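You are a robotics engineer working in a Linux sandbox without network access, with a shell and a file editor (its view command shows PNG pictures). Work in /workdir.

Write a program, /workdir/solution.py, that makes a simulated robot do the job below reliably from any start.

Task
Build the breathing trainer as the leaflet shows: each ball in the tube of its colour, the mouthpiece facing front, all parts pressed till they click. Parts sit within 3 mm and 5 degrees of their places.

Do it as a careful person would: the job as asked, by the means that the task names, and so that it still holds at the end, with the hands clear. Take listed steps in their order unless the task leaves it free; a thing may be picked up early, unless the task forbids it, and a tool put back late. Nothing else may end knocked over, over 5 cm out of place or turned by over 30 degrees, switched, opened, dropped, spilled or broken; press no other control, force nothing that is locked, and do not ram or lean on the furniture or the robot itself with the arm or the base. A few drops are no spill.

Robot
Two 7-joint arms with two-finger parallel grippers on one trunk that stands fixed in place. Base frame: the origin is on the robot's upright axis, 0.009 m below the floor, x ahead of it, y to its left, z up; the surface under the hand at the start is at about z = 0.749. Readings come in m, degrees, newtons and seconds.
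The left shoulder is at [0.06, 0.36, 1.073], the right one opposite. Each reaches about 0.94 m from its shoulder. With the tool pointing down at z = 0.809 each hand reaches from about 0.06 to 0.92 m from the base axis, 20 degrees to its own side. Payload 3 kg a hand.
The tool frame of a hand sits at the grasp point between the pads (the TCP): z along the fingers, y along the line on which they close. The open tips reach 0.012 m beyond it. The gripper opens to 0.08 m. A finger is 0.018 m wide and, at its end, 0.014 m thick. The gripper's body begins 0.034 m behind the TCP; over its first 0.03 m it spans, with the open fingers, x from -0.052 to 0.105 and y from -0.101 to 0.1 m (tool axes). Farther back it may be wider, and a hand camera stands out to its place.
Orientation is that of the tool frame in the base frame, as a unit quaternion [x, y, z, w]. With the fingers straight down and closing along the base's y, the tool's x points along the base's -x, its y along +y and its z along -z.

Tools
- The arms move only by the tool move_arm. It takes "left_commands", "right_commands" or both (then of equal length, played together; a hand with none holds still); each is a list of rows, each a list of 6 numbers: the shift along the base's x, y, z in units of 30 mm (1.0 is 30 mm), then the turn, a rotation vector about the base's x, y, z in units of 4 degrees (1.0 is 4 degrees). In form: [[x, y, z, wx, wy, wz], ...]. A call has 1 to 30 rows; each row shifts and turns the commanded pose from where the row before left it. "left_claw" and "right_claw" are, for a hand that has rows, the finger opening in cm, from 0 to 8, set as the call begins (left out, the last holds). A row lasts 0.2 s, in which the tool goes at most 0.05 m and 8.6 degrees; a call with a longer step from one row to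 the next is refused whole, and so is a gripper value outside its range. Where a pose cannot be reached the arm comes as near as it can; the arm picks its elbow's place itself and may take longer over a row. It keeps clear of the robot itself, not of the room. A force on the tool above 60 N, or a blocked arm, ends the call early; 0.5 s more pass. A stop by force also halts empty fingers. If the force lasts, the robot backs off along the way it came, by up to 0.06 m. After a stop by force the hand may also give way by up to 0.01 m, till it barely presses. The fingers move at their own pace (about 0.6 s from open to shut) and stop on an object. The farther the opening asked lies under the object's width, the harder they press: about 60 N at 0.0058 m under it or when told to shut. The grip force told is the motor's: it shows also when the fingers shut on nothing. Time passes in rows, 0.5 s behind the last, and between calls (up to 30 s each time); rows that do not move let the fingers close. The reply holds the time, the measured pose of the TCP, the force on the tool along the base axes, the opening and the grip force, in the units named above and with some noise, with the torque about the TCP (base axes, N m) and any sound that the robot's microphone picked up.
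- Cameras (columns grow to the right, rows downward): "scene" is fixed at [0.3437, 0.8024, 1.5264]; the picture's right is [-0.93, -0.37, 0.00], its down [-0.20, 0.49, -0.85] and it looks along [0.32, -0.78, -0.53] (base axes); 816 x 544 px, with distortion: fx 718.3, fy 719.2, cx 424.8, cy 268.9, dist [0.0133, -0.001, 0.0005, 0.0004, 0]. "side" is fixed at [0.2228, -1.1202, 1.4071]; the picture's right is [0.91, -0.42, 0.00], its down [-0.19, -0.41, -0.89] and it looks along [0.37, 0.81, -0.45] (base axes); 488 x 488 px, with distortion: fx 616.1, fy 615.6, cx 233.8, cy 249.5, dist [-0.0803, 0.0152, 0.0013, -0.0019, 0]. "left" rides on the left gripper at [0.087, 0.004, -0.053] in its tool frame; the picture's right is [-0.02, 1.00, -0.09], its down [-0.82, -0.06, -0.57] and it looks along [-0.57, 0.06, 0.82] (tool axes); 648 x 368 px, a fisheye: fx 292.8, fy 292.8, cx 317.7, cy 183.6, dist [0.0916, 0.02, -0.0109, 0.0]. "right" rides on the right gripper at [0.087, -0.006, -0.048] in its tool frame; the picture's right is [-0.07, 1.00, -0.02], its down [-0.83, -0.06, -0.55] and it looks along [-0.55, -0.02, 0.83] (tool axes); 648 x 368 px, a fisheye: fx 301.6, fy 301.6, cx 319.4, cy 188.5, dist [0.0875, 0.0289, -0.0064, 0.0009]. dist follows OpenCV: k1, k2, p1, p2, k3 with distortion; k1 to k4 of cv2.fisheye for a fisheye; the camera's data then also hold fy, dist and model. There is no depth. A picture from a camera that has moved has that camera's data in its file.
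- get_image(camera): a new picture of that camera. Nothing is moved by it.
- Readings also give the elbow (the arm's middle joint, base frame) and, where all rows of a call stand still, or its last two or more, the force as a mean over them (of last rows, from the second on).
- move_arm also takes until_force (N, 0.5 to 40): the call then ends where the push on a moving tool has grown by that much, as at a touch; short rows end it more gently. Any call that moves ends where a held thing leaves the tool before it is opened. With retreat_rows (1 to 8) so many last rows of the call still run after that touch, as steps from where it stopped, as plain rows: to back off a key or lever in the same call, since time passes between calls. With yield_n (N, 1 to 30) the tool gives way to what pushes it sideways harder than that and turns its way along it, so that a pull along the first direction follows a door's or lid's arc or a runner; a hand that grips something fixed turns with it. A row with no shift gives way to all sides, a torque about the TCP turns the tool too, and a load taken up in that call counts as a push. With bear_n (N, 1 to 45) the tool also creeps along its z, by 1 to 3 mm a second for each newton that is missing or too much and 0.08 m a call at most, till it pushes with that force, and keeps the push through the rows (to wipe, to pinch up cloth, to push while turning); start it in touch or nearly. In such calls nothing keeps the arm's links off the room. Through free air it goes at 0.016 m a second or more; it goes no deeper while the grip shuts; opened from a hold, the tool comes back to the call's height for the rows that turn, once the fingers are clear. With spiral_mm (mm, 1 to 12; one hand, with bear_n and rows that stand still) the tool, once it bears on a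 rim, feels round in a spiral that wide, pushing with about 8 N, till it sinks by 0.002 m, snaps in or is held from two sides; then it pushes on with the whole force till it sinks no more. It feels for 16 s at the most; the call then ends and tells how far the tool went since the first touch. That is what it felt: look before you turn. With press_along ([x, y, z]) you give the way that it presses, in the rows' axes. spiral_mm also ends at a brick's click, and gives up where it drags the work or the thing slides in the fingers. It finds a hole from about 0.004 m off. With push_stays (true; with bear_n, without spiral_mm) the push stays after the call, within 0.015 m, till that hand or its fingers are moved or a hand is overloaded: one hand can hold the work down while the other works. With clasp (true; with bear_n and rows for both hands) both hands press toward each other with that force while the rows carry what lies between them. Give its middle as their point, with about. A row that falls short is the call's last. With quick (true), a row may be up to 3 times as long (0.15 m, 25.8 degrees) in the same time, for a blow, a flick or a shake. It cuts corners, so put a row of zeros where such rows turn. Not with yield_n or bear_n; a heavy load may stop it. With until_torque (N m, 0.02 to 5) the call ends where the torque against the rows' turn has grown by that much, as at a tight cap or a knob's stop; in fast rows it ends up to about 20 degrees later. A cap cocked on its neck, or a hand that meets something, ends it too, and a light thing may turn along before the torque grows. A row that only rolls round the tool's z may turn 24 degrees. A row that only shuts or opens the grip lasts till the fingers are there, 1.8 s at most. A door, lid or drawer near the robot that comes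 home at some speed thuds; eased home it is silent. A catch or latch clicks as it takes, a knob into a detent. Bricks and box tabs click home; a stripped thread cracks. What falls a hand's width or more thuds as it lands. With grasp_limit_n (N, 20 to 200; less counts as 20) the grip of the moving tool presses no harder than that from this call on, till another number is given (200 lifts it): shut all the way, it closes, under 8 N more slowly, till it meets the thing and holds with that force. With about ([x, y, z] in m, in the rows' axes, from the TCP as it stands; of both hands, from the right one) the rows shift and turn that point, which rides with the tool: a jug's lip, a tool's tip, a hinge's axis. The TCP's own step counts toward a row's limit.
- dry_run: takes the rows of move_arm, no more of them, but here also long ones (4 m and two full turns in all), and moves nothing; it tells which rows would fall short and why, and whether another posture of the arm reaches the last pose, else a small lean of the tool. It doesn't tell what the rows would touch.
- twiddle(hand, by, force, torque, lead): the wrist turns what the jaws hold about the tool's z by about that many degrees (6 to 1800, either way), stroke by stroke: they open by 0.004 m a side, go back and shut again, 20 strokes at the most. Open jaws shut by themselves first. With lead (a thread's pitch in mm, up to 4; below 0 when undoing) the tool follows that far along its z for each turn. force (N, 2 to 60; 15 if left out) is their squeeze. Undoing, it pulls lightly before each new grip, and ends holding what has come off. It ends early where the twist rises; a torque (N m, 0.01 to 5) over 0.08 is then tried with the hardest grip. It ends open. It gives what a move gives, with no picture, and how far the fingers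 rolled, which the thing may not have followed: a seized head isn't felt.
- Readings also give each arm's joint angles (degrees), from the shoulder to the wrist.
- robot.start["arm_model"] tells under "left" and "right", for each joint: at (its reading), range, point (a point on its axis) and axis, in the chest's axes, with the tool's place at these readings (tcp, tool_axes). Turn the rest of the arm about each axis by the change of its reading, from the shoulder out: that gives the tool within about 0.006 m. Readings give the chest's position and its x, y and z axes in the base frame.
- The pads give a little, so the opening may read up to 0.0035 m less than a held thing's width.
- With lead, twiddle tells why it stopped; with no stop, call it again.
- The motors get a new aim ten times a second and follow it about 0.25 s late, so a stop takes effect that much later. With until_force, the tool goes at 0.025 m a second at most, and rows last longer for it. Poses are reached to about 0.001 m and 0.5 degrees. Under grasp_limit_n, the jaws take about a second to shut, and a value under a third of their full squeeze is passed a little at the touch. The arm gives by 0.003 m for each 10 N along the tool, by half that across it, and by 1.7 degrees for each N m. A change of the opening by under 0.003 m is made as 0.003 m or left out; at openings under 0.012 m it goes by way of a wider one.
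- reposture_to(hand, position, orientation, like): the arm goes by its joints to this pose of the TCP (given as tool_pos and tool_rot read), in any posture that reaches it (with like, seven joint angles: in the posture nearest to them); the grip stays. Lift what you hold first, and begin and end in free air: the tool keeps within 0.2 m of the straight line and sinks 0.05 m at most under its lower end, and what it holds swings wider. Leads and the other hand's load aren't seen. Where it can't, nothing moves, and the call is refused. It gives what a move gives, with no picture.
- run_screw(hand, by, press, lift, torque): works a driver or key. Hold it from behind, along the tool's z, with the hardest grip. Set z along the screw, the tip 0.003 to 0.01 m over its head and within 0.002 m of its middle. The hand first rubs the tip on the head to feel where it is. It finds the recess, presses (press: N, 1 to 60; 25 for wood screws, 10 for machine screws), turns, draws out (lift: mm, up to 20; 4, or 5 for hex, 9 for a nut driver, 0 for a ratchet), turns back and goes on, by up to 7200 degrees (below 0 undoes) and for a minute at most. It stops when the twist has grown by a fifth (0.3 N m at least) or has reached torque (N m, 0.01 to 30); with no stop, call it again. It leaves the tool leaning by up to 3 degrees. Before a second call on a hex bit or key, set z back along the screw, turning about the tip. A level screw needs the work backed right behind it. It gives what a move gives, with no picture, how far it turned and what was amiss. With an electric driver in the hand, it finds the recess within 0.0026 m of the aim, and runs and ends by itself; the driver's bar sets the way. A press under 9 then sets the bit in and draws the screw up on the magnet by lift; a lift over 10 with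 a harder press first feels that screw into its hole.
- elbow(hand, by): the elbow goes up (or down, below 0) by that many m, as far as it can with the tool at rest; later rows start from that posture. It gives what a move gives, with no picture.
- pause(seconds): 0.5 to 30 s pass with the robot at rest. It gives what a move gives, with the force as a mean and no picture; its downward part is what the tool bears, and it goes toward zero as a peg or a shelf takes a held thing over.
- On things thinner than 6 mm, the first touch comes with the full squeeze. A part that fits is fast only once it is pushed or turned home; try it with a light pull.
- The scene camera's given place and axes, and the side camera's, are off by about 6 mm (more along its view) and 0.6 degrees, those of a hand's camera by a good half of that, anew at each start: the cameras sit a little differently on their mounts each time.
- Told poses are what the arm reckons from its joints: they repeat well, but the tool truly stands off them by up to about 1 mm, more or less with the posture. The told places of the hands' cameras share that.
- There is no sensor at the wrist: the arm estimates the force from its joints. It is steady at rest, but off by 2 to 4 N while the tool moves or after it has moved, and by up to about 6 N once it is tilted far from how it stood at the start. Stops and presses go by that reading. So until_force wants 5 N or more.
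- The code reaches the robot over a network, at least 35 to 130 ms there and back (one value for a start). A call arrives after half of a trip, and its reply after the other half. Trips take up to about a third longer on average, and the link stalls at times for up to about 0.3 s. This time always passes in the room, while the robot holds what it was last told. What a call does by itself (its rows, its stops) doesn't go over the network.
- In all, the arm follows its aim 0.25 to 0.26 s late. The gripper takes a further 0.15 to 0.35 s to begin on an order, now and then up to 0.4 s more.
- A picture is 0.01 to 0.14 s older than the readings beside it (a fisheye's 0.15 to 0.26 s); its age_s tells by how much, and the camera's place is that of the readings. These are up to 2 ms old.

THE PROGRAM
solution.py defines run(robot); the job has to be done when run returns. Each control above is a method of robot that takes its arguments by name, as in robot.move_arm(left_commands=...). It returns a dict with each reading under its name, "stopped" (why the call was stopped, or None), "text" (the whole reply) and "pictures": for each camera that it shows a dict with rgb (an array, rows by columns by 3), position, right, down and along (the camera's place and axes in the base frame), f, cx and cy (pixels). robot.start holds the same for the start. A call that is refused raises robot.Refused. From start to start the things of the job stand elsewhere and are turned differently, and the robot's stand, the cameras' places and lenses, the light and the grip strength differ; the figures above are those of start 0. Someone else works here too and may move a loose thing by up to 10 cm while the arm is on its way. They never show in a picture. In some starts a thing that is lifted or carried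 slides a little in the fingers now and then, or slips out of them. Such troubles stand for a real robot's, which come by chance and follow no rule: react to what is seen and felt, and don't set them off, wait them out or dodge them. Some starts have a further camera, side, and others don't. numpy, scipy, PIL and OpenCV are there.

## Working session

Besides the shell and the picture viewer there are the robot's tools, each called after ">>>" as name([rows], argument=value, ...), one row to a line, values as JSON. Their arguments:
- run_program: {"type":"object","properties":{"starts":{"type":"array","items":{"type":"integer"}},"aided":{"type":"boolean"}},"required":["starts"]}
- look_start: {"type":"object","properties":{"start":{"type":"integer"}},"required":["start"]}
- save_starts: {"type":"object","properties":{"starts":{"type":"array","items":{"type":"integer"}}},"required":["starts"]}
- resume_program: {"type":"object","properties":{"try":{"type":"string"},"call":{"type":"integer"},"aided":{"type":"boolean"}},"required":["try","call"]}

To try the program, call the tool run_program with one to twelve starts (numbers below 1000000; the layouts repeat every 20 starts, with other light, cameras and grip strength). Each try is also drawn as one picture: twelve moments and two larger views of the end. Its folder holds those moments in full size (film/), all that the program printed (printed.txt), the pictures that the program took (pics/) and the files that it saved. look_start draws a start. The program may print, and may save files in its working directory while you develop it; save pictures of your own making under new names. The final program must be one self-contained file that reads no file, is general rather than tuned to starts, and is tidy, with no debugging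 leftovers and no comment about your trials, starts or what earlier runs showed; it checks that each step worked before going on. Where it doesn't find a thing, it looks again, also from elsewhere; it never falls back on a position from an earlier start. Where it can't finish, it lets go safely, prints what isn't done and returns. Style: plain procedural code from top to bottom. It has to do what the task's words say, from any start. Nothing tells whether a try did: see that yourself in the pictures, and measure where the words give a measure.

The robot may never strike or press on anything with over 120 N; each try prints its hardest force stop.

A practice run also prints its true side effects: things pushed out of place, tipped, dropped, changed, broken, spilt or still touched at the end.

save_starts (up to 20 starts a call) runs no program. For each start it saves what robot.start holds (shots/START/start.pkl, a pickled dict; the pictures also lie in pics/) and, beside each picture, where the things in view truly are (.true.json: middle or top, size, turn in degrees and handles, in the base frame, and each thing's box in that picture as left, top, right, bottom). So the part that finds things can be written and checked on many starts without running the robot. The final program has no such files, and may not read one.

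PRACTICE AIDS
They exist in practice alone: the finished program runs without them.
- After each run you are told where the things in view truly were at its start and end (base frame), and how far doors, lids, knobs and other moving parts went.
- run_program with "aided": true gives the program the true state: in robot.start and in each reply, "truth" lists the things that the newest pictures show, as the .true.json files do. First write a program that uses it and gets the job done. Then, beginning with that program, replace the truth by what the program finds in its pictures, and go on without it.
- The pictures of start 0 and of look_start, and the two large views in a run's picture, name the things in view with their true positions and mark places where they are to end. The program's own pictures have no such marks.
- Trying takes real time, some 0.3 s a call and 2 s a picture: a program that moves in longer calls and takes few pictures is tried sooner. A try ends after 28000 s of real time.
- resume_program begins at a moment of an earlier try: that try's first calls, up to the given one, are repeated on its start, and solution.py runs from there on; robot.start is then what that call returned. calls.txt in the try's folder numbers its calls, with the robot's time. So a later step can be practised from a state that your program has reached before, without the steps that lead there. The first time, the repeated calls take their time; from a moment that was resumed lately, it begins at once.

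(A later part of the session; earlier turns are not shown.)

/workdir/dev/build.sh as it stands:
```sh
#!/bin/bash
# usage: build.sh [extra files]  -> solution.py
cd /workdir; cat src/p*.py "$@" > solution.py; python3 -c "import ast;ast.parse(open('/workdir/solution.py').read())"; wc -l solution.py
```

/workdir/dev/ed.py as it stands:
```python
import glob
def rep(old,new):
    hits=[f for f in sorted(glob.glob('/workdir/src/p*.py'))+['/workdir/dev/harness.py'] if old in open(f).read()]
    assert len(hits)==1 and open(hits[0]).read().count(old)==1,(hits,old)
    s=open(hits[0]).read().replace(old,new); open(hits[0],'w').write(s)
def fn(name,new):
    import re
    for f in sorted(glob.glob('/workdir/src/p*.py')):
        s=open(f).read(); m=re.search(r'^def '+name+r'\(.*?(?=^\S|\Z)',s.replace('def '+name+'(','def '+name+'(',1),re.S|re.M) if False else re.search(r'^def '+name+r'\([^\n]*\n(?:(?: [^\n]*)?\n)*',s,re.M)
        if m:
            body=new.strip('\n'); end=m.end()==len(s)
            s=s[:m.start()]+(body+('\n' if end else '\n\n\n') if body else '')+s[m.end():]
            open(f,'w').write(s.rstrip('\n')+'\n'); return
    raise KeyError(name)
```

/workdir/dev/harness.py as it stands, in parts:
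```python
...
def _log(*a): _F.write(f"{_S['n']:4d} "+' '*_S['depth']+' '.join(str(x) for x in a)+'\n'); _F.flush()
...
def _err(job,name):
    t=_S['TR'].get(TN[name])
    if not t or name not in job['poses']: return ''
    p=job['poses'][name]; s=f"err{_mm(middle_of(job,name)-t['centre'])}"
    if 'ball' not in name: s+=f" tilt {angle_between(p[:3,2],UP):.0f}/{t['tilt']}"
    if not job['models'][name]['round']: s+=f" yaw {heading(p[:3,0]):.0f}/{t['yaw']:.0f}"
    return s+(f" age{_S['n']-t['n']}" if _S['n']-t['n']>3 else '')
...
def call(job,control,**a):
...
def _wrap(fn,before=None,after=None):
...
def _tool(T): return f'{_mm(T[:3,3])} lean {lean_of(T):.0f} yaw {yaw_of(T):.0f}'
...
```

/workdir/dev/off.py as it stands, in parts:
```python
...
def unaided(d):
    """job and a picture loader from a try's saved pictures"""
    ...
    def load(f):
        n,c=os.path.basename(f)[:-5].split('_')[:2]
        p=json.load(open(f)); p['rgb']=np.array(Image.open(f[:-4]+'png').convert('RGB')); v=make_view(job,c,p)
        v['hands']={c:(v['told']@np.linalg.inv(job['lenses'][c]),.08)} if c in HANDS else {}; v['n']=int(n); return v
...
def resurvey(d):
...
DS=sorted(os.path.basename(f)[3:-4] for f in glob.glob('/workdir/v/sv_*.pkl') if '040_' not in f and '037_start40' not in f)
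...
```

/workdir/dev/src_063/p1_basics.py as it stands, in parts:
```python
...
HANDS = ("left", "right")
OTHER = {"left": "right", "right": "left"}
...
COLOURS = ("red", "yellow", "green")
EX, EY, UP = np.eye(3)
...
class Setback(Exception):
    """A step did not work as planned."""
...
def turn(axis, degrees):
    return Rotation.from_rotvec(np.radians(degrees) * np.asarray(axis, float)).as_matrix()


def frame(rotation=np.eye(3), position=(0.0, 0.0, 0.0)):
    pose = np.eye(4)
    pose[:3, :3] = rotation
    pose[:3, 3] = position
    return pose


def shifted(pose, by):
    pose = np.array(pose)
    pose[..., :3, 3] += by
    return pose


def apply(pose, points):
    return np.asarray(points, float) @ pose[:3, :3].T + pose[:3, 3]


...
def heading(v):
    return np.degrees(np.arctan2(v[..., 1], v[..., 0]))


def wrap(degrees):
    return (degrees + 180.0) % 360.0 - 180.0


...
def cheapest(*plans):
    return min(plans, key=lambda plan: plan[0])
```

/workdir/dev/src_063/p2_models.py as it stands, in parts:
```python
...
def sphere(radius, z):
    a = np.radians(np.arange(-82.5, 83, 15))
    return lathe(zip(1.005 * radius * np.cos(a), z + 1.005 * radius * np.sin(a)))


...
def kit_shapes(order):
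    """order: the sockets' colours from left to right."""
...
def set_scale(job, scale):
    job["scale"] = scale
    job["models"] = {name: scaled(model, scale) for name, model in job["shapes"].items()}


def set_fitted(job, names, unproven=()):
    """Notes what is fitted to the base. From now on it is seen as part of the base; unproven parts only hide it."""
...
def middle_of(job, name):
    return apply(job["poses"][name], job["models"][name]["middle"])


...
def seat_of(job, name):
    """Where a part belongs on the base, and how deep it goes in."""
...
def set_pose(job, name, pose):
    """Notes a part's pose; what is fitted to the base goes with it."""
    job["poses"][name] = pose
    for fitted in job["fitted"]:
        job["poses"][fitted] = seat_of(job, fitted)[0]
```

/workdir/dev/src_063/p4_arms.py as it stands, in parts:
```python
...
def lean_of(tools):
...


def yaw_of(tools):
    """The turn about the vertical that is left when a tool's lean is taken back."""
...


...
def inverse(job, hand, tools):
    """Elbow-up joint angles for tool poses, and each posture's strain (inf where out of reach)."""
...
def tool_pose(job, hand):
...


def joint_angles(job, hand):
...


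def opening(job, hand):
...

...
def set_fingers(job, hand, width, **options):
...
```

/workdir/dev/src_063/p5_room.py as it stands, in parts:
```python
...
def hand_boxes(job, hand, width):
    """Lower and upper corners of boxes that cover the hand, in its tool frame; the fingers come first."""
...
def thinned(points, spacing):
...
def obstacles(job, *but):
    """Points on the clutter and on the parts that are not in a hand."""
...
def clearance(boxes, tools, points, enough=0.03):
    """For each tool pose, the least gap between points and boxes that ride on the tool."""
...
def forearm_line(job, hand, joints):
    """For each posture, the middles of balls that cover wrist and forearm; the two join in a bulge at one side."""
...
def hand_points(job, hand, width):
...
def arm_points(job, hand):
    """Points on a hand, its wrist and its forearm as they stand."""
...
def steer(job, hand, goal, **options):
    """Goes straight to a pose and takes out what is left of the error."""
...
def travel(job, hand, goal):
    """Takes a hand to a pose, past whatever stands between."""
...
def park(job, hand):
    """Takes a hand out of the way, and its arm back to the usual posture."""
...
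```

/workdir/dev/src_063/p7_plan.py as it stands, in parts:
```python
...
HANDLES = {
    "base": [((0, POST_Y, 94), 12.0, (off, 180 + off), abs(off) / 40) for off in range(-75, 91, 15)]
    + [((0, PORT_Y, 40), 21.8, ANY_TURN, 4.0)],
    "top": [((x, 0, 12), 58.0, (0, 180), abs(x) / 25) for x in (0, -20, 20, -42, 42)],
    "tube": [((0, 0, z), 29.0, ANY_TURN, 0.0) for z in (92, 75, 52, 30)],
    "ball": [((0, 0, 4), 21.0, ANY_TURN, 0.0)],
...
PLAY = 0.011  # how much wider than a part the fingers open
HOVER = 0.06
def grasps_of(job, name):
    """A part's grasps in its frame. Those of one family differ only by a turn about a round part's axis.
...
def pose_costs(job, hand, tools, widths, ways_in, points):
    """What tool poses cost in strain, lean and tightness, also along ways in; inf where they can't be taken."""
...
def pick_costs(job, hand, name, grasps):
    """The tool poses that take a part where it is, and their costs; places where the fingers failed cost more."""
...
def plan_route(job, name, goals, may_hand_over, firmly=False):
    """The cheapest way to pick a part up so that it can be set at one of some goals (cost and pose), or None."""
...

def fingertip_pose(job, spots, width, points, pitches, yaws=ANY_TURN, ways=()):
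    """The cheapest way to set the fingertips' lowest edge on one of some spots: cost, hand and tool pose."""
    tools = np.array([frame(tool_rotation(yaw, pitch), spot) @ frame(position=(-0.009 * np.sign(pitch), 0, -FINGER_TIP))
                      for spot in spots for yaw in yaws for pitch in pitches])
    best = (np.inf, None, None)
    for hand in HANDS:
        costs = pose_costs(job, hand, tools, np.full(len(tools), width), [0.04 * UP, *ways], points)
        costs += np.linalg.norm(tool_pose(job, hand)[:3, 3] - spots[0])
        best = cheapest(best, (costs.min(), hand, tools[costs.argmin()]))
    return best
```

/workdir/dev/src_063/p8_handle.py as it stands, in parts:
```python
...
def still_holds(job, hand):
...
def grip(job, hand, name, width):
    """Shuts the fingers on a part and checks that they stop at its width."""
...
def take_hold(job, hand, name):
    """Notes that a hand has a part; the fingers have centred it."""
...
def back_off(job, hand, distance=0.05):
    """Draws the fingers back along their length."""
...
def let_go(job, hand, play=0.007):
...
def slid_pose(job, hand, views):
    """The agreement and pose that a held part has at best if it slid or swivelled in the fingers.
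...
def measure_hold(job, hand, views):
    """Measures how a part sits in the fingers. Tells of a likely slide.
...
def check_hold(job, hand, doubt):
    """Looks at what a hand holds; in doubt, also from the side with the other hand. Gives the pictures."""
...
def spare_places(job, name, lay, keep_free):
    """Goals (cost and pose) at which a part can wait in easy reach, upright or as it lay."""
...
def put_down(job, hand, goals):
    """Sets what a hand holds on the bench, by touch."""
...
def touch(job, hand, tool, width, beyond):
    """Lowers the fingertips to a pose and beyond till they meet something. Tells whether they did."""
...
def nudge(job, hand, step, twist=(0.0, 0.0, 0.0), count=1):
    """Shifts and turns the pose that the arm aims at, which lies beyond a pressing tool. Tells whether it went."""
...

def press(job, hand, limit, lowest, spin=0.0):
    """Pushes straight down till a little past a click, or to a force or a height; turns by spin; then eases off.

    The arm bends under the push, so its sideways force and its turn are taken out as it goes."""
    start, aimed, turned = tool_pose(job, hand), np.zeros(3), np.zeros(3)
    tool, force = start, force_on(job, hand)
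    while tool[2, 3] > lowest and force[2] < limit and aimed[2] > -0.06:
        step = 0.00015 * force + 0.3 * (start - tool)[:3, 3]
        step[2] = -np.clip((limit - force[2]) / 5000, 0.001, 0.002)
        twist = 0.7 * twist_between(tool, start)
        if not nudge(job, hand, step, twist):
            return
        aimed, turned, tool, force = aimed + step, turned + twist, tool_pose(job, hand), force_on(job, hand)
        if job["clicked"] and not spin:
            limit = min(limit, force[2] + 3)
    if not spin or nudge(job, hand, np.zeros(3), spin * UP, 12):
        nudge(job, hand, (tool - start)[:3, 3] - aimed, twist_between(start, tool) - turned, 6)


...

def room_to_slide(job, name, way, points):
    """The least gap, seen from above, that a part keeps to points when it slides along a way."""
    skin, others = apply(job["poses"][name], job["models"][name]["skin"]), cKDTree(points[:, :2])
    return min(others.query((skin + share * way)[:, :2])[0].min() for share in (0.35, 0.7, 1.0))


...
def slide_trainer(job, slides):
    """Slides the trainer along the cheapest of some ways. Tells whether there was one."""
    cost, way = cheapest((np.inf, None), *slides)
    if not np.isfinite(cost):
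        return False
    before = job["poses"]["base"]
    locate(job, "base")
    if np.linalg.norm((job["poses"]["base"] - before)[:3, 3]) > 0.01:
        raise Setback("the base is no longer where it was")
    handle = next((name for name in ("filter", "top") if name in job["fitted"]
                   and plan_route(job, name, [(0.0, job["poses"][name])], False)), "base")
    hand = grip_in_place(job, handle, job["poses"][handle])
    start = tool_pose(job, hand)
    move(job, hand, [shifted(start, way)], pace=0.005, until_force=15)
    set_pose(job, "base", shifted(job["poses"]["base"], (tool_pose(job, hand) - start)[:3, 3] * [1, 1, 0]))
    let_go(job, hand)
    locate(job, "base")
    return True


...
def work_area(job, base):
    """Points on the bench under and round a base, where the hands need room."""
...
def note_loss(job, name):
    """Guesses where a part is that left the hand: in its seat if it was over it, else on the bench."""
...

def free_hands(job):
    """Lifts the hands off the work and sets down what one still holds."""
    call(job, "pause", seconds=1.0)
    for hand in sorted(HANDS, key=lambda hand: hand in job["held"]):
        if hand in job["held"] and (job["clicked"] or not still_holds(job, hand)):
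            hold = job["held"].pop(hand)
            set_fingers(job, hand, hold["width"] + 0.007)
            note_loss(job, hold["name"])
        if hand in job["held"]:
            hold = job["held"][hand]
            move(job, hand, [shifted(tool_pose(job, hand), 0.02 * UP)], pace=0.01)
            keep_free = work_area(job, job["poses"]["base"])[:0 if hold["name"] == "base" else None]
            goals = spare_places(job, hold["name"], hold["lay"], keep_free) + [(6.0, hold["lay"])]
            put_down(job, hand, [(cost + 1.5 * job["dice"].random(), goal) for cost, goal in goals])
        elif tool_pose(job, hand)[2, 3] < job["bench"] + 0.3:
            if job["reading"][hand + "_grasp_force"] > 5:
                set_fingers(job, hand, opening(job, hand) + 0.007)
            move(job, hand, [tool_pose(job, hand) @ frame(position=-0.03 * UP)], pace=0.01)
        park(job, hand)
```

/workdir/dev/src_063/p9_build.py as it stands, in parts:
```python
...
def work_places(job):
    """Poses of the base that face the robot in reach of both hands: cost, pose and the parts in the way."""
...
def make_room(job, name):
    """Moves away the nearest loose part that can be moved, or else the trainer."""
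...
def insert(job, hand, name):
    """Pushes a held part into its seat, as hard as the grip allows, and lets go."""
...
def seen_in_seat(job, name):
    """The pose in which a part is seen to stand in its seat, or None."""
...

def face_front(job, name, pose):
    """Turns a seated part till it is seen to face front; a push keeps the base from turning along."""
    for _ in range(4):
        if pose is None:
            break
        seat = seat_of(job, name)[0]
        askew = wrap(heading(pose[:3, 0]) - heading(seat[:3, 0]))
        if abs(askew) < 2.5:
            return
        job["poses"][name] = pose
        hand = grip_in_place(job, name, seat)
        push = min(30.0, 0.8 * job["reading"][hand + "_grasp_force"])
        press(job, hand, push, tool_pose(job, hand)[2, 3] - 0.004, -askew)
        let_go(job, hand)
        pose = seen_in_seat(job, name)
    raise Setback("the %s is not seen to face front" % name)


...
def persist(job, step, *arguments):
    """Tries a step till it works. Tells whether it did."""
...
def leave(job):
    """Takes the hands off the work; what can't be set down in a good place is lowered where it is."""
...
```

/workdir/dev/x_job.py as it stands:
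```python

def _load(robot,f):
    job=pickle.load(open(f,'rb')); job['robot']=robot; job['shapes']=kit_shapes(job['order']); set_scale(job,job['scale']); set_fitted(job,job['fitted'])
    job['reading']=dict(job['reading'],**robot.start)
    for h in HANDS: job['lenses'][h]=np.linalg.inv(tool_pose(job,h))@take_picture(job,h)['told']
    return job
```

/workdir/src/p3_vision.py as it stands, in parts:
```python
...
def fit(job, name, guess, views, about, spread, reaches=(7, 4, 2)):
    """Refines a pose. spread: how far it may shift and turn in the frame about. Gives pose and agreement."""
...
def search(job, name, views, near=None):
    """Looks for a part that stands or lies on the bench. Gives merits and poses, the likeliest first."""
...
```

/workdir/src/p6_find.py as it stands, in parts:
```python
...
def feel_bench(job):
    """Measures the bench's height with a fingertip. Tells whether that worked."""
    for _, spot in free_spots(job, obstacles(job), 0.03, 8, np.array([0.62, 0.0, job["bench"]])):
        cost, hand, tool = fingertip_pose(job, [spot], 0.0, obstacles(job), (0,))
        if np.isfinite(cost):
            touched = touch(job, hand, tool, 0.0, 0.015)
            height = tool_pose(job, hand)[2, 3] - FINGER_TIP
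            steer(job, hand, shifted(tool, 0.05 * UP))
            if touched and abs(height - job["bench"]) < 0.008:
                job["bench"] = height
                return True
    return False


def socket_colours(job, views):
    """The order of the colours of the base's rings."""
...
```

```bash
cd /workdir; cp dev/final_063.py solution.py; cat runs/066_start145/trace.txt
```

```text
   4 trainer base [0.692, -0.051, 0.794] -90.0
   4 mouthpiece [0.648, -0.052, 0.82] -81.0
  14 seen_in_seat -> mouthpiece 0.67 off(0.0 -0.2 -0.4) 1 askew 9.1 err(-0.9 0.9 2.8) tilt 0/0 yaw -90/-81 
  14 grip_in_place mouthpiece
  14  plan_route -> mouthpiece 4.6 left handover=False at(0.0 -3.0 21.7) (652.8 -51.9 818.8) lean 20 yaw -171 [6s]
  22 left 64.6 [-0.04, -0.08, -0.15] -171.4
  29  nudge [-0. -0. -9.] [-0.2, 0.2, 11.7] [-0.27, -0.31, -0.05] -180.0
  30  nudge [ 0.1 -0.7 -0.1] [0.2, 2.1, -0.5] [-0.45, -0.05, -0.25] 179.4
  30 press -> limit 10 above lowest 5.9 f 0 
  44 seen_in_seat -> mouthpiece 0.63 off(0.1 -0.1 -0.5) 1 askew 8.7 err(-1.0 1.2 2.6) tilt 0/0 yaw -99/-90 
  44 err(-0.9 0.0 2.6) tilt 0/0 yaw -99/-99
  44 grip_in_place mouthpiece
  44  plan_route -> mouthpiece 4.6 left handover=False at(0.0 -3.0 21.7) (652.6 -53.5 818.4) lean 20 yaw 179 [6s]
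  52 left 65.3 [-0.3, 0.08, -0.19] 178.7
  64  nudge [-0. -0. -9.] [-0.3, 2.3, 29.2] [-0.35, -0.24, 0.03] 170.0
  65  nudge [-0.7 -0.9  0.2] [0.5, 2.1, -0.4] [-0.34, -0.16, -0.14] 170.0
  65 press -> limit 30 above lowest 5.9 f 1 
  79 seen_in_seat -> mouthpiece 0.67 off(-0.4 -0.1 -0.4) 0 askew 8.7 err(-0.6 0.4 2.4) tilt 0/0 yaw -108/-99 
  79 err(-1.0 0.2 2.4) tilt 0/0 yaw -108/-108
  79 grip_in_place mouthpiece
  79  plan_route -> mouthpiece 4.6 left handover=False at(0.0 -3.0 21.7) (653.8 -54.3 818.3) lean 20 yaw 171 [7s]
  87 left 64.8 [-0.13, -0.06, 0.0] 170.8
 105  nudge [-0. -0. -9.] [0.7, 1.6, 45.7] [-0.25, -0.22, 0.22] 162.4
 106  nudge [-1.  -1.4 -0.1] [-0.3, 2.1, -2.0] [-0.32, 0.0, -0.19] 162.1
 106 press -> limit 50 above lowest 5.6 f -2 
 121 seen_in_seat -> mouthpiece 0.62 off(-0.2 -0.2 -0.2) 1 askew 7.9 err(-0.1 1.7 2.6) tilt 0/0 yaw -109/-100 
 121 err(-0.7 0.7 2.5) tilt 0/0 yaw -109/-109
 122 FINAL redtube(0.2 -0.2 0.1) tilt 0/0 yellowt(-0.7 -0.6 0.1) tilt 0/0 greentu(-0.6 -1.0 0.1) tilt 0/0 redball(0.2 -1.2 0.4) yellowb(0.3 -1.6 0.4) greenba(-1.6 -1.0 0.4) top(-0.3 -0.8 0.2) tilt 0/0 yaw -109/-108 filter(-0.4 -0.5 0.7) tilt 0/0 mouthpi(0.2 1.4 0.1) tilt 0/0 yaw -109/-100
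 122 cpu 33
```

```bash
cd /workdir; cat > /tmp/a.py <<'E'
exec(open('/workdir/dev/off.py').read())
job=pickle.load(open('v/j145.pkl','rb')); job['shapes']=kit_shapes(job['order']); set_scale(job,job['scale']); set_fitted(job,job['fitted']); B=job['bench']
job['clutter']=job['clutter'][np.linalg.norm(job['clutter'][:,:2]-(.66,0),axis=1)>.2]
gm=grasps_of(job,'mouthpiece'); gm={k:v[gm['family']<1000] for k,v in gm.items()}; g=grasps_of(job,'top')
for x,y,yaw in((.691,-.051,-90),(.64,0,-90),(.7,.12,-75),(.66,-.14,-105)):
    set_pose(job,'base',frame(turn(UP,yaw),(x,y,B))); seat=seat_of(job,'mouthpiece')[0]; job['poses']['mouthpiece']=seat@frame(turn(UP,9))
    for h in HANDS:
        Ts,cs=pick_costs(job,h,'mouthpiece',gm)
        for i in np.nonzero(np.isfinite(cs))[0]:
            T=Ts[i]
            J=dict(job,reading=dict(job['reading'])); J['reading'].update({h+'_tool_pos':T[:3,3],h+'_tool_rot':Rotation.from_matrix(T[:3,:3]).as_quat(),h+'_joint angles':inverse(job,h,T)[0][0],h+'_grip_width':.029})
            tools=job['poses']['top']@g['tool']; A=arm_points(J,h); pts=np.vstack([obstacles(job,'top'),A])
            c=g['cost']+pose_costs(J,OTHER[h],tools,g['width']+PLAY,[-HOVER*tools[:,:3,2]],pts); k=c.argmin()
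            print((x,y,yaw),h,round(cs[i],1),round(lean_of(T)),round(yaw_of(T)),T[:3,2].round(2),*(('| brace',np.isfinite(c).sum(),round(c[k],1),g['tool'][k][:3,3],round(lean_of(tools[k])),round(yaw_of(tools[k])),clearance(hand_boxes(job,OTHER[h],.07),tools[k:k+1],A,.1)) if np.isfinite(c[k]) else ()))
E
python3 /tmp/a.py
```

```text
(0.691, -0.051, -90) left 3.1 70 -171 [ 0.93  0.15 -0.34] | brace 7 2.8 [0.041 0.    0.012] 30 90 [0.012]
(0.691, -0.051, -90) left 2.3 60 -171 [ 0.86  0.14 -0.5 ] | brace 4 3.2 [0.041 0.    0.012] 20 90 [0.006]
(0.691, -0.051, -90) left 1.4 50 -171 [ 0.76  0.12 -0.64]
(0.691, -0.051, -90) left 0.8 40 -171 [ 0.63  0.1  -0.77]
(0.691, -0.051, -90) left 0.5 30 -171 [ 0.49  0.08 -0.87]
(0.691, -0.051, -90) left 0.2 20 -171 [ 0.34  0.05 -0.94]
(0.691, -0.051, -90) left 0.1 10 -171 [ 0.17  0.03 -0.98]
(0.691, -0.051, -90) left 1.8 0 -171 [ 0.  0. -1.]
(0.691, -0.051, -90) left 0.5 10 9 [ 0.17  0.03 -0.98]
(0.691, -0.051, -90) left 0.2 20 9 [ 0.34  0.05 -0.94]
(0.691, -0.051, -90) left 0.5 30 9 [ 0.49  0.08 -0.87]
(0.691, -0.051, -90) left 1.0 40 9 [ 0.63  0.1  -0.77]
(0.691, -0.051, -90) left 2.8 50 9 [ 0.76  0.12 -0.64]
(0.691, -0.051, -90) left 3.1 60 9 [ 0.86  0.14 -0.5 ] | brace 7 2.4 [-0.041  0.     0.012] 10 90 [0.011]
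(0.691, -0.051, -90) left 5.1 70 9 [ 0.93  0.15 -0.34] | brace 14 2.1 [-0.041  0.     0.012] 10 90 [0.013]
(0.691, -0.051, -90) right 2.6 50 -171 [ 0.76  0.12 -0.64] | brace 4 2.7 [-0.041  0.     0.012] 20 -90 [0.01]
(0.691, -0.051, -90) right 1.1 40 -171 [ 0.63  0.1  -0.77]
(0.691, -0.051, -90) right 0.5 30 -171 [ 0.49  0.08 -0.87]
(0.691, -0.051, -90) right 0.2 20 -171 [ 0.34  0.05 -0.94]
(0.691, -0.051, -90) right 0.4 10 -171 [ 0.17  0.03 -0.98]
(0.691, -0.051, -90) right 0.5 10 9 [ 0.17  0.03 -0.98]
(0.691, -0.051, -90) right 0.2 20 9 [ 0.34  0.05 -0.94]
(0.691, -0.051, -90) right 0.5 30 9 [ 0.49  0.08 -0.87]
(0.691, -0.051, -90) right 1.1 40 9 [ 0.63  0.1  -0.77]
(0.691, -0.051, -90) right 2.6 50 9 [ 0.76  0.12 -0.64] | brace 8 2.6 [-0.041  0.     0.012] 10 -90 [0.009]
(0.64, 0, -90) left 3.2 70 -171 [ 0.93  0.15 -0.34] | brace 7 2.8 [0.041 0.    0.012] 30 90 [0.012]
(0.64, 0, -90) left 2.5 60 -171 [ 0.86  0.14 -0.5 ] | brace 4 3.2 [0.041 0.    0.012] 20 90 [0.006]
(0.64, 0, -90) left 1.7 50 -171 [ 0.76  0.12 -0.64]
(0.64, 0, -90) left 0.9 40 -171 [ 0.63  0.1  -0.77]
(0.64, 0, -90) left 0.5 30 -171 [ 0.49  0.08 -0.87]
(0.64, 0, -90) left 0.2 20 -171 [ 0.34  0.05 -0.94]
(0.64, 0, -90) left 0.1 10 -171 [ 0.17  0.03 -0.98]
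(0.64, 0, -90) left 1.8 0 -171 [ 0.  0. -1.]
(0.64, 0, -90) left 0.5 10 9 [ 0.17  0.03 -0.98]
(0.64, 0, -90) left 0.2 20 9 [ 0.34  0.05 -0.94]
(0.64, 0, -90) left 0.5 30 9 [ 0.49  0.08 -0.87]
(0.64, 0, -90) left 1.8 40 9 [ 0.63  0.1  -0.77]
(0.64, 0, -90) left 2.1 50 9 [ 0.76  0.12 -0.64] | brace 1 3.5 [-0.041  0.     0.012] 10 90 [0.009]
(0.64, 0, -90) left 2.6 60 9 [ 0.86  0.14 -0.5 ] | brace 11 2.1 [-0.041  0.     0.012] 20 90 [0.018]
(0.64, 0, -90) left 4.8 70 9 [ 0.93  0.15 -0.34] | brace 14 2.1 [-0.041  0.     0.012] 20 90 [0.019]
(0.64, 0, -90) right 2.3 50 -171 [ 0.76  0.12 -0.64] | brace 4 2.7 [-0.041  0.     0.012] 20 -90 [0.01]
(0.64, 0, -90) right 1.1 40 -171 [ 0.63  0.1  -0.77]
(0.64, 0, -90) right 0.5 30 -171 [ 0.49  0.08 -0.87]
(0.64, 0, -90) right 0.2 20 -171 [ 0.34  0.05 -0.94]
(0.64, 0, -90) right 0.4 10 -171 [ 0.17  0.03 -0.98]
(0.64, 0, -90) right 0.5 10 9 [ 0.17  0.03 -0.98]
(0.64, 0, -90) right 0.2 20 9 [ 0.34  0.05 -0.94]
(0.64, 0, -90) right 0.5 30 9 [ 0.49  0.08 -0.87]
(0.64, 0, -90) right 1.1 40 9 [ 0.63  0.1  -0.77]
(0.64, 0, -90) right 2.3 50 9 [ 0.76  0.12 -0.64] | brace 8 2.6 [-0.041  0.     0.012] 10 -90 [0.009]
(0.7, 0.12, -75) left 3.2 70 -156 [ 0.86  0.38 -0.34] | brace 7 2.8 [0.041 0.    0.012] 30 -75 [0.012]
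(0.7, 0.12, -75) left 2.4 60 -156 [ 0.79  0.35 -0.5 ] | brace 4 3.3 [0.041 0.    0.012] 20 105 [0.006]
(0.7, 0.12, -75) left 1.7 50 -156 [ 0.7   0.31 -0.64]
(0.7, 0.12, -75) left 0.9 40 -156 [ 0.59  0.26 -0.77]
(0.7, 0.12, -75) left 0.5 30 -156 [ 0.46  0.2  -0.87]
(0.7, 0.12, -75) left 0.2 20 -156 [ 0.31  0.14 -0.94]
(0.7, 0.12, -75) left 0.1 10 -156 [ 0.16  0.07 -0.98]
(0.7, 0.12, -75) left 1.8 0 -156 [ 0.  0. -1.]
(0.7, 0.12, -75) left 0.5 10 24 [ 0.16  0.07 -0.98]
(0.7, 0.12, -75) left 0.2 20 24 [ 0.31  0.14 -0.94]
(0.7, 0.12, -75) left 0.5 30 24 [ 0.46  0.2  -0.87]
(0.7, 0.12, -75) left 2.2 40 24 [ 0.59  0.26 -0.77]
(0.7, 0.12, -75) left 2.6 50 24 [ 0.7   0.31 -0.64]
(0.7, 0.12, -75) left 2.7 60 24 [ 0.79  0.35 -0.5 ] | brace 4 3.2 [0.041 0.    0.012] 20 105 [0.006]
(0.7, 0.12, -75) left 4.9 70 24 [ 0.86  0.38 -0.34] | brace 6 2.8 [0.041 0.    0.012] 30 -75 [0.012]
(0.7, 0.12, -75) right 1.9 50 -156 [ 0.7   0.31 -0.64] | brace 4 2.7 [-0.041  0.     0.012] 20 -75 [0.01]
(0.7, 0.12, -75) right 0.8 40 -156 [ 0.59  0.26 -0.77]
(0.7, 0.12, -75) right 0.5 30 -156 [ 0.46  0.2  -0.87]
(0.7, 0.12, -75) right 0.2 20 -156 [ 0.31  0.14 -0.94]
(0.7, 0.12, -75) right 0.4 10 -156 [ 0.16  0.07 -0.98]
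(0.7, 0.12, -75) right 0.5 10 24 [ 0.16  0.07 -0.98]
(0.7, 0.12, -75) right 0.2 20 24 [ 0.31  0.14 -0.94]
(0.7, 0.12, -75) right 0.5 30 24 [ 0.46  0.2  -0.87]
(0.7, 0.12, -75) right 0.8 40 24 [ 0.59  0.26 -0.77]
(0.7, 0.12, -75) right 1.9 50 24 [ 0.7   0.31 -0.64] | brace 8 2.6 [-0.041  0.     0.012] 10 -75 [0.009]
(0.66, -0.14, -105) left 4.2 70 174 [ 0.93 -0.1  -0.34] | brace 18 1.4 [-0.02   0.     0.012] 30 75 [0.015]
(0.66, -0.14, -105) left 2.6 60 174 [ 0.86 -0.09 -0.5 ] | brace 12 1.9 [-0.02   0.     0.012] 30 75 [0.011]
(0.66, -0.14, -105) left 1.6 50 174 [ 0.76 -0.08 -0.64] | brace 5 2.5 [-0.041  0.     0.012] 10 75 [0.01]
(0.66, -0.14, -105) left 0.8 40 174 [ 0.64 -0.07 -0.77]
(0.66, -0.14, -105) left 0.5 30 174 [ 0.5  -0.05 -0.87]
(0.66, -0.14, -105) left 0.2 20 174 [ 0.34 -0.04 -0.94]
(0.66, -0.14, -105) left 0.1 10 174 [ 0.17 -0.02 -0.98]
(0.66, -0.14, -105) left 1.8 0 174 [ 0.  0. -1.]
(0.66, -0.14, -105) left 0.5 10 -6 [ 0.17 -0.02 -0.98]
(0.66, -0.14, -105) left 0.2 20 -6 [ 0.34 -0.04 -0.94]
(0.66, -0.14, -105) left 0.5 30 -6 [ 0.5  -0.05 -0.87]
(0.66, -0.14, -105) left 0.8 40 -6 [ 0.64 -0.07 -0.77]
(0.66, -0.14, -105) left 1.7 50 -6 [ 0.76 -0.08 -0.64] | brace 5 2.6 [-0.041  0.     0.012] 10 75 [0.009]
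(0.66, -0.14, -105) left 2.6 60 -6 [ 0.86 -0.09 -0.5 ] | brace 14 2.1 [-0.041  0.     0.012] 20 75 [0.018]
(0.66, -0.14, -105) left 5.0 70 -6 [ 0.93 -0.1  -0.34] | brace 16 2.1 [-0.041  0.     0.012] 20 75 [0.019]
(0.66, -0.14, -105) right 2.5 50 174 [ 0.76 -0.08 -0.64] | brace 4 2.7 [-0.041  0.     0.012] 20 -105 [0.01]
(0.66, -0.14, -105) right 1.3 40 174 [ 0.64 -0.07 -0.77]
(0.66, -0.14, -105) right 0.5 30 174 [ 0.5  -0.05 -0.87]
(0.66, -0.14, -105) right 0.2 20 174 [ 0.34 -0.04 -0.94]
(0.66, -0.14, -105) right 0.4 10 174 [ 0.17 -0.02 -0.98]
(0.66, -0.14, -105) right 0.5 10 -6 [ 0.17 -0.02 -0.98]
(0.66, -0.14, -105) right 0.2 20 -6 [ 0.34 -0.04 -0.94]
(0.66, -0.14, -105) right 0.5 30 -6 [ 0.5  -0.05 -0.87]
(0.66, -0.14, -105) right 1.3 40 -6 [ 0.64 -0.07 -0.77]
(0.66, -0.14, -105) right 2.6 50 -6 [ 0.76 -0.08 -0.64] | brace 8 2.6 [-0.041  0.     0.012] 10 -105 [0.009]
```

```bash
cd /workdir; python3 - <<'E'
import sys; sys.path.insert(0,'dev')
from ed import *
fn('arm_points','''
def arm_points(job, hand, tool=None):
    """Points on a hand, its wrist and its forearm, as they stand or at another tool pose."""
    tool, joints = (tool_pose(job, hand), joint_angles(job, hand)[None]) if tool is None else (tool, inverse(job, hand, tool)[0])
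    balls = forearm_line(job, hand, joints) + thinned(sphere(0.075, 0), 0.03)
    return np.vstack([apply(tool, hand_points(job, hand, opening(job, hand))), balls.reshape(-1, 3)])
''')
rep('''def fingertip_pose(''','''def plan_twist(job, motion):
    """How one hand best moves the spout while the other holds the top: cost, the first hand, and both tool poses."""
    spouts, tops, best = grasps_of(job, "mouthpiece"), grasps_of(job, "top"), (np.inf, None, None, None)
    for hand in HANDS:
        tools, costs = pick_costs(job, hand, "mouthpiece", spouts)
        costs += inverse(job, hand, motion @ tools)[1] + np.where(spouts["firm"], np.inf, 0)
        braces, alone = pick_costs(job, OTHER[hand], "top", tops)
        braces, widths = braces[np.isfinite(alone)], tops["width"][np.isfinite(alone)] + PLAY
        for k in np.argsort(costs):
            if costs[k] < best[0] and len(braces):
                arm = np.vstack([arm_points(job, hand, tool) for tool in (tools[k], motion @ tools[k])])
                extra = pose_costs(job, OTHER[hand], braces, widths, [-HOVER * braces[:, :3, 2]], arm)
                best = cheapest(best, (costs[k] + extra.min(), hand, tools[k], braces[extra.argmin()]))
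    return best


def fingertip_pose(''')
rep('''def room_to_slide(''','''def twist_mouthpiece(job, angle):
    """Turns the seated mouthpiece by its spout, while the other hand keeps the trainer from turning along."""
    seat = seat_of(job, "mouthpiece")[0]
    motions = [seat @ frame(turn(UP, share * angle)) @ np.linalg.inv(seat) for share in np.linspace(0.1, 1, 10)]
    cost, hand, tool, brace = plan_twist(job, motions[-1])
    if not np.isfinite(cost):
        raise Setback("there is no room to turn the mouthpiece")
    park(job, OTHER[hand])
    for holder, name, goal in ((hand, "mouthpiece", tool), (OTHER[hand], "top", brace)):
        width = HANDLES[name][0][1] * job["scale"] / 1000
        set_fingers(job, holder, width + PLAY)
        travel(job, holder, goal @ frame(position=-HOVER * UP))
        steer(job, holder, goal, until_force=10)
        grip(job, holder, name, width)
    move(job, hand, [motion @ tool_pose(job, hand) for motion in motions], until_torque=2.0)
    set_fingers(job, hand, opening(job, hand) + 0.007)
    let_go(job, OTHER[hand])
    park(job, OTHER[hand])
    back_off(job, hand)


def room_to_slide(''')
E
cat > /tmp/x.py <<'E'

_move=move
def move(job,hand,path,*a,**k):
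    s=lambda:_log('twist',*[(job['reading'][h+'_ft_force'],job['reading'][h+'_ft_torque'],round(heading(tool_pose(job,h)[:3,1]),1),opening(job,h)) for h in (hand,OTHER[hand])])
    if 'until_torque' in k: s()
    r=_move(job,hand,path,*a,**k)
    if 'until_torque' in k: s(); [call(job,'get_image',camera=c) for c in('left','right','scene')]
    return r
_wrap('plan_twist',None,lambda job,r,m:f"{r[0]:.1f} {r[1]} {_tool(r[2])} {_tool(r[3])}")
def _run(robot):
    job=_load(robot,'/workdir/v/j145.pkl')
    pose=seen_in_seat(job,'mouthpiece')
    for _ in range(3):
        seat=seat_of(job,'mouthpiece')[0]; job['poses']['mouthpiece']=pose
        askew = wrap(heading(pose[:3, 0]) - heading(seat[:3, 0]))
        if abs(askew)<1: return
        twist_mouthpiece(job,-askew)
        pose=seen_in_seat(job,'mouthpiece'); _log(_err(job,'base'))
E
dev/build.sh dev/harness.py dev/x_job.py /tmp/x.py
```

```text
2507 solution.py
```

>>> resume_program(try="063_start145", call=1124, aided=true)

```text
start 145: the program ran to its end; ended at 2000 s after 54 calls; force stops 0; side effects: none; picture: runs/067_start145/film.png
truly, at the start (base frame, m): trainer base middle [0.765, 0.047, 0.794], turned -86.0 degrees; red ball middle [0.794, -0.173, 0.756], turned -3.0 degrees; yellow ball middle [0.806, -0.215, 0.756], turned -153.0 degrees; green ball middle [0.782, -0.13, 0.756], turned 98.0 degrees; red banded tube middle [0.644, -0.126, 0.751], turned -73.0 degrees; yellow banded tube middle [0.769, 0.193, 0.751], turned 33.0 degrees; green banded tube middle [0.586, 0.051, 0.751], turned 116.0 degrees; trainer top middle [0.579, 0.238, 0.746], turned 30.0 degrees; breath filter middle [0.871, 0.059, 0.761], turned 51.0 degrees; mouthpiece middle [0.657, -0.24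, 0.762], turned 5.0 degrees; grooved post middle [0.726, 0.448, 0.826], turned -93.0 degrees; white dust cap middle [0.515, 0.322, 0.745], turned -116.0 degrees; grooved post middle [0.73, 0.519, 0.826], turned -93.0 degrees; blue dust cap middle [0.627, 0.457, 0.745], turned -79.0 degrees; blue eye cup middle [0.523, 0.439, 0.757], turned -43.0 degrees; picture plate middle [0.775, 0.481, 0.777], turned -93.0 degrees
truly, at the end (base frame, m): trainer base middle [0.692, -0.051, 0.794], turned -91.0 degrees; red ball middle [0.706, -0.008, 0.757], turned 119.0 degrees; yellow ball middle [0.705, -0.052, 0.757], turned 32.0 degrees; green ball middle [0.704, -0.094, 0.757], turned -88.0 degrees; red banded tube middle [0.706, -0.009, 0.799], turned 66.0 degrees; yellow banded tube middle [0.705, -0.051, 0.799], turned -21.0 degrees; green banded tube middle [0.705, -0.094, 0.799], turned 89.0 degrees; trainer top middle [0.715, -0.051, 0.852], turned -90.0 degrees; breath filter middle [0.656, -0.051, 0.784], turned 60.0 degrees; mouthpiece middle [0.648, -0.051, 0.82], turned -89.0 degrees; ball holder middle [0.795, -0.172, 0.743], turned -74.0 degrees; burn gel box middle [0.709, -0.43, 0.752], turned -100.0 degrees; brown carton front bottom flap middle [0.764, -0.647, 0.739], turned to 0.0 degrees (shut 90.0, open 0.0); brown carton left bottom flap middle [0.78, -0.615, 0.745], turned to 0.0 degrees (shut 90.0, open 0.0); brown carton back bottom flap middle [0.715, -0.788, 0.748], turned to 0.0 degrees (shut 90.0, open 0.0); white dust cap middle [0.515, 0.322, 0.745], turned -116.0 degrees
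truly, parts that move: brown carton front bottom flap turns from 90 (shut) to 0 (open) degrees: 0 at the start, 0 to 0 on the way, 0 at the end; brown carton left bottom flap turns from 90 (shut) to 0 (open) degrees: 0 at the start, 0 to 0 on the way, 0 at the end; brown carton back bottom flap turns from 90 (shut) to 0 (open) degrees: 0 at the start, 0 to 0 on the way, 0 at the end; brown carton right bottom flap turns from 90 (shut) to 0 (open) degrees: -0 at the start, -0 to -0 on the way, -0 at the end; brown carton left wall turns from 90 (shut) to 0 (open) degrees: 2 at the start, 2 to 2 on the way, 2 at the end
```

```bash
cd /workdir; cp dev/final_063.py solution.py; cat runs/067_start145/trace.txt
```

```text
  14 seen_in_seat -> mouthpiece 0.60 off(0.0 -0.1 -0.3) 1 askew 9.0 err(-0.8 1.0 2.7) tilt 0/0 yaw -90/-81 
  14 plan_twist -> 4.3 left (641.6 -53.8 831.5) lean 60 yaw -172 (714.7 -92.8 857.1) lean 20 yaw 90 [11s]
  29 twist ([0.7, 1.0, -0.8], [-0.28, -0.25, -0.3], -81.5, 0.027) ([1.9, -0.6, 1.5], [0.32, 0.07, 0.05], 179.5, 0.057)
  30 twist ([1.0, 1.9, -1.9], [-0.19, -0.52, -0.07], -90.4, 0.027) ([1.0, -1.1, 1.3], [0.35, 0.1, -0.15], 179.2, 0.057)
  53 seen_in_seat -> mouthpiece 0.65 off(-0.2 -0.2 -0.4) 1 askew 0.9 err(-1.5 0.2 2.8) tilt 0/0 yaw -90/-89 
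  53 err(-1.8 -0.1 2.9) tilt 0/0 yaw -90/-91
  54 FINAL redtube(0.8 0.4 0.1) tilt 0/0 yellowt(1.1 -0.2 0.1) tilt 0/0 greentu(0.4 0.1 0.1) tilt 0/0 redball(0.8 -0.6 0.4) yellowb(1.1 0.8 0.4) greenba(1.4 0.1 0.4) top(1.0 -0.4 0.2) tilt 0/0 yaw -91/-90 filter(0.7 0.6 0.7) tilt 0/0 mouthpi(-0.2 0.8 0.1) tilt 0/0 yaw -91/-89
  54 cpu 20
```

```bash
cd /workdir; python3 - <<'E'
import sys; sys.path.insert(0,'dev')
from ed import *
rep('''    """Turns the seated mouthpiece by its spout, while the other hand keeps the trainer from turning along."""''',
'''    """Turns the seated mouthpiece by its spout while the other hand holds the top. Tells whether there was room to."""''')
rep('''        raise Setback("there is no room to turn the mouthpiece")
''','''        return False
''')
rep('''    park(job, OTHER[hand])
    back_off(job, hand)
''','''    park(job, OTHER[hand])
    back_off(job, hand)
    return True
''')
fn('arm_points','''
def arm_points(job, hand, tool=None):
    """Points on a hand, its wrist and its forearm, as they stand or at another tool pose."""
    joints = joint_angles(job, hand)[None] if tool is None else inverse(job, hand, tool)[0]
    tool = tool_pose(job, hand) if tool is None else tool
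    balls = forearm_line(job, hand, joints) + thinned(sphere(0.075, 0), 0.03)
    return np.vstack([apply(tool, hand_points(job, hand, opening(job, hand))), balls.reshape(-1, 3)])
''')
fn('face_front','''
def face_front(job, pose):
    """Turns the seated mouthpiece till it is seen to face front."""
    for _ in range(4):
        if pose is None:
            break
        askew = wrap(heading(pose[:3, 0]) - heading(job["poses"]["base"][:3, 0]))
        if abs(askew) < 2.5:
            return
        job["poses"]["mouthpiece"] = pose
        if not twist_mouthpiece(job, -askew - np.sign(askew)):  # the pads give by about a degree
            make_room(job, "base")
        pose = seen_in_seat(job, "mouthpiece")
    raise Setback("the mouthpiece is not seen to face front")
''')
rep('face_front(job, name, pose)','face_front(job, pose)')
rep('def press(job, hand, limit, lowest, spin=0.0):','def press(job, hand, limit, lowest):')
rep('or to a force or a height; turns by spin; then eases off.','or to a force or a height; then eases off.')
rep('if job["clicked"] and not spin:','if job["clicked"]:')
rep('''    if not spin or nudge(job, hand, np.zeros(3), spin * UP, 12):
        nudge(job, hand, (tool''','''    nudge(job, hand, (tool''')
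fn('grip_in_place','''
def grip_in_place(job, name):
    """Grips a part of the trainer where it is. Gives the hand."""
    route = plan_route(job, name, [(0.0, job["poses"][name])], False, name != "base")
    if not route or touch(job, route["hand"], job["poses"][name] @ route["grasp"], route["width"] + PLAY, 0.0):
        raise Setback("there is no room to grip the %s" % name)
    grip(job, route["hand"], name, route["width"])
    return route["hand"]
''')
rep('grip_in_place(job, handle, job["poses"][handle])','grip_in_place(job, handle)')
fn('free_hands','''
def free_hands(job):
    """Lifts the hands off the work, the upper one first. What one still holds is looked at and set down elsewhere."""
    call(job, "pause", seconds=1.0)
    for hand in sorted(HANDS, key=lambda hand: (hand in job["held"], -tool_pose(job, hand)[2, 3])):
        if hand in job["held"] and (job["clicked"] or not still_holds(job, hand)):
            hold = job["held"].pop(hand)
            set_fingers(job, hand, hold["width"] + 0.007)
            note_loss(job, hold["name"])
        if hand in job["held"]:
            name, lay = job["held"][hand]["name"], job["held"][hand]["lay"]
            move(job, hand, [shifted(tool_pose(job, hand), 0.03 * UP)], pace=0.01)
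            check_hold(job, hand, False)
            area = work_area(job, job["poses"]["base"])[:0 if name == "base" else None]
            goals = spare_places(job, name, lay, np.vstack([area, middle_of(job, name)])) + [(6.0, lay)]
            put_down(job, hand, [(cost + 1.5 * job["dice"].random(), goal) for cost, goal in goals])
        elif tool_pose(job, hand)[2, 3] < job["bench"] + 0.3:
            if job["reading"][hand + "_grasp_force"] > 5:
                set_fingers(job, hand, opening(job, hand) + 0.007)
            move(job, hand, [tool_pose(job, hand) @ frame(position=-0.03 * UP)], pace=0.01)
        park(job, hand)
''')
E
cat > /tmp/a.py <<'E'
exec(open('/workdir/dev/off.py').read())
d='063_start146'
job,groups,close=resurvey(d); B=job['bench']
job['order']=socket_colours(job,close); job['shapes']=kit_shapes(job['order']); set_scale(job,job['scale'])
_,fs,load=unaided(d); N={int(os.path.basename(f).split('_')[0]):f for f in fs}
V=[load(N[338]),load(N[344])]
for n,p in(('base',(.685,.03)),('red tube',(.672,.212)),('filter',(.673,-.244))):
    W=V if n!='filter' else [load(N[302]),load(N[349])]
    m,q=search(job,n,W,np.array([*p,B]))[0]; print(n,m,q[:3,3]); set_pose(job,n,q)
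v=load('/workdir/runs/064_start146/pics/383_left.json'); T=frame(Rotation.from_quat([0.136, 0.991, -0.001, 0.002]).as_matrix(),[0.6999, 0.0301, 0.8735])
job['lenses']['left']=np.linalg.inv(T)@v['told']
def at(v,w):
    T=v['told']@np.linalg.inv(job['lenses']['left']); v['hands']={'left':(T,w)}
    job['reading']=dict(job['reading'],left_tool_pos=T[:3,3],left_tool_rot=Rotation.from_matrix(T[:3,:3]).as_quat(),left_grip_width=w); return T
v0=load(N[373]); T0=at(v0,.0296); job['reading']['left_tool_pos']=T0[:3,3]-.025*UP; take_hold(job,'left','yellow tube'); print(job['held']['left']['pose'][:3,3])
pickle.dump({k:v for k,v in job.items() if k not in('robot','shapes','models')},open('v/j146.pkl','wb'))
at(v,.028); print(fit(job,'yellow tube',T@job['held']['left']['sure'],[v],T,[0.0001] * 3 + [0.02] * 3, (3, 2))[1],slid_pose(job,'left',[v])[0],measure_hold(job,'left',[v]),job['held']['left']['pose'][:3,3])
E
python3 /tmp/a.py &
cat > /tmp/b.py <<'E'
exec(open('/workdir/dev/off.py').read())
names=[c+k for k in(' tube',' ball') for c in COLOURS]+['top','filter']
rng=np.random.default_rng(0)
for d in DS[:20]:
    job,groups,close=resurvey(d); job.setdefault('misses',[]); pose=work_places(job)[0][1]; set_pose(job,'base',pose); set_fitted(job,names,['mouthpiece'])
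    a=rng.choice([-20,-9,-4,4,9,20]); seat=seat_of(job,'mouthpiece')[0]; job['poses']['mouthpiece']=seat@frame(turn(UP,a))
    r=plan_twist(job,seat@frame(turn(UP,-a))@np.linalg.inv(seat)); print(d,pose[:2,3],round(heading(pose[:3,0])),a,round(r[0],1),r[1],r[1] and (round(lean_of(r[2])),round(yaw_of(r[2])),round(lean_of(r[3])),round(yaw_of(r[3]))),flush=True)
E
python3 /tmp/b.py; wait
```

```text
028_start20 [ 0.715 -0.105] -105 20 4.5 right (50, 5, 20, -105)
028_start23 [ 0.715 -0.015] -90 4 3.2 right (50, 4, 10, -90)
028_start27 [ 0.685 -0.   ] -105 4 3.7 right (60, 169, 20, 75)
028_start28 [ 0.67  -0.045] -90 -9 4.8 left (60, 171, 20, 90)
base 0.7987292936460285 [0.685 0.03  0.746]
red tube 0.8058298197865809 [0.699 0.255 0.761]
filter 0.790786907836979 [ 0.674 -0.244  0.745]
[ 0.002 -0.     0.094]
0.34005067520932314 0.5736073518338 True [ 0.002 -0.     0.094]
028_start30 [ 0.685 -0.075] -90 -9 3.3 left (50, -9, 10, 90)
028_start31 [0.685 0.03 ] -90 -20 7.7 right (70, -20, 20, -90)
028_start32 [ 0.67  -0.015] -75 -20 4.6 left (60, 175, 20, -75)
028_start34 [0.685 0.015] -90 -20 5.7 right (70, 160, 30, 90)
028_start35 [ 0.685 -0.015] -90 -9 3.3 left (50, -9, 10, 90)
028_start36 [ 0.685 -0.03 ] -90 9 3.7 right (50, 9, 10, -90)
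034_start21 [0.685 0.03 ] -90 4 2.9 right (50, 4, 10, -90)
034_start22 [ 0.7  -0.03] -90 20 6.3 left (70, -160, 30, -90)
034_start24 [ 0.715 -0.075] -90 4 3.2 left (50, -176, 10, 90)
034_start25 [0.715 0.045] -90 4 3.3 right (50, 4, 10, -90)
034_start26 [0.685 0.03 ] -90 20 4.0 right (50, 20, 10, -90)
034_start29 [ 0.7   -0.015] -90 9 5.0 left (60, 9, 10, 90)
034_start33 [0.726 0.086] -73 4 3.3 right (50, 21, 10, -73)
034_start37 [ 0.655 -0.105] -90 4 3.5 left (60, -176, 20, -90)
034_start38 [ 0.7   -0.015] -90 4 4.1 left (60, -176, 10, 90)
034_start39 [ 0.7   -0.045] -90 20 6.4 left (70, -160, 30, -90)
```

```bash
cd /workdir; cat > /tmp/x.py <<'E'

_move=move; _boom=[]
def move(job,hand,path,*a,**k):
    r=_move(job,hand,path,*a,**k)
    if 'until_torque' in k and _boom: _boom.pop(); raise Setback('test')
    return r
_wrap('plan_twist',None,lambda job,r,m:f"{r[0]:.1f} {r[1]} {_tool(r[2])} {_tool(r[3])}")
def _run(robot):
    if robot.start['time']<1000:
        job=_load(robot,'/workdir/v/j146.pkl')
        persist(job,fit_part,'yellow tube'); leave(job); return
    job=_load(robot,'/workdir/v/j145.pkl'); job['clicked']=True
    for a in (-25,20):
        job['poses']['mouthpiece']=seen_in_seat(job,'mouthpiece'); _boom.append(1)
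        try: twist_mouthpiece(job,a)
        except Setback: free_hands(job)
        persist(job,fit_part,'mouthpiece')
    leave(job)
E
dev/build.sh dev/harness.py dev/x_job.py /tmp/x.py
```

```text
2506 solution.py
```

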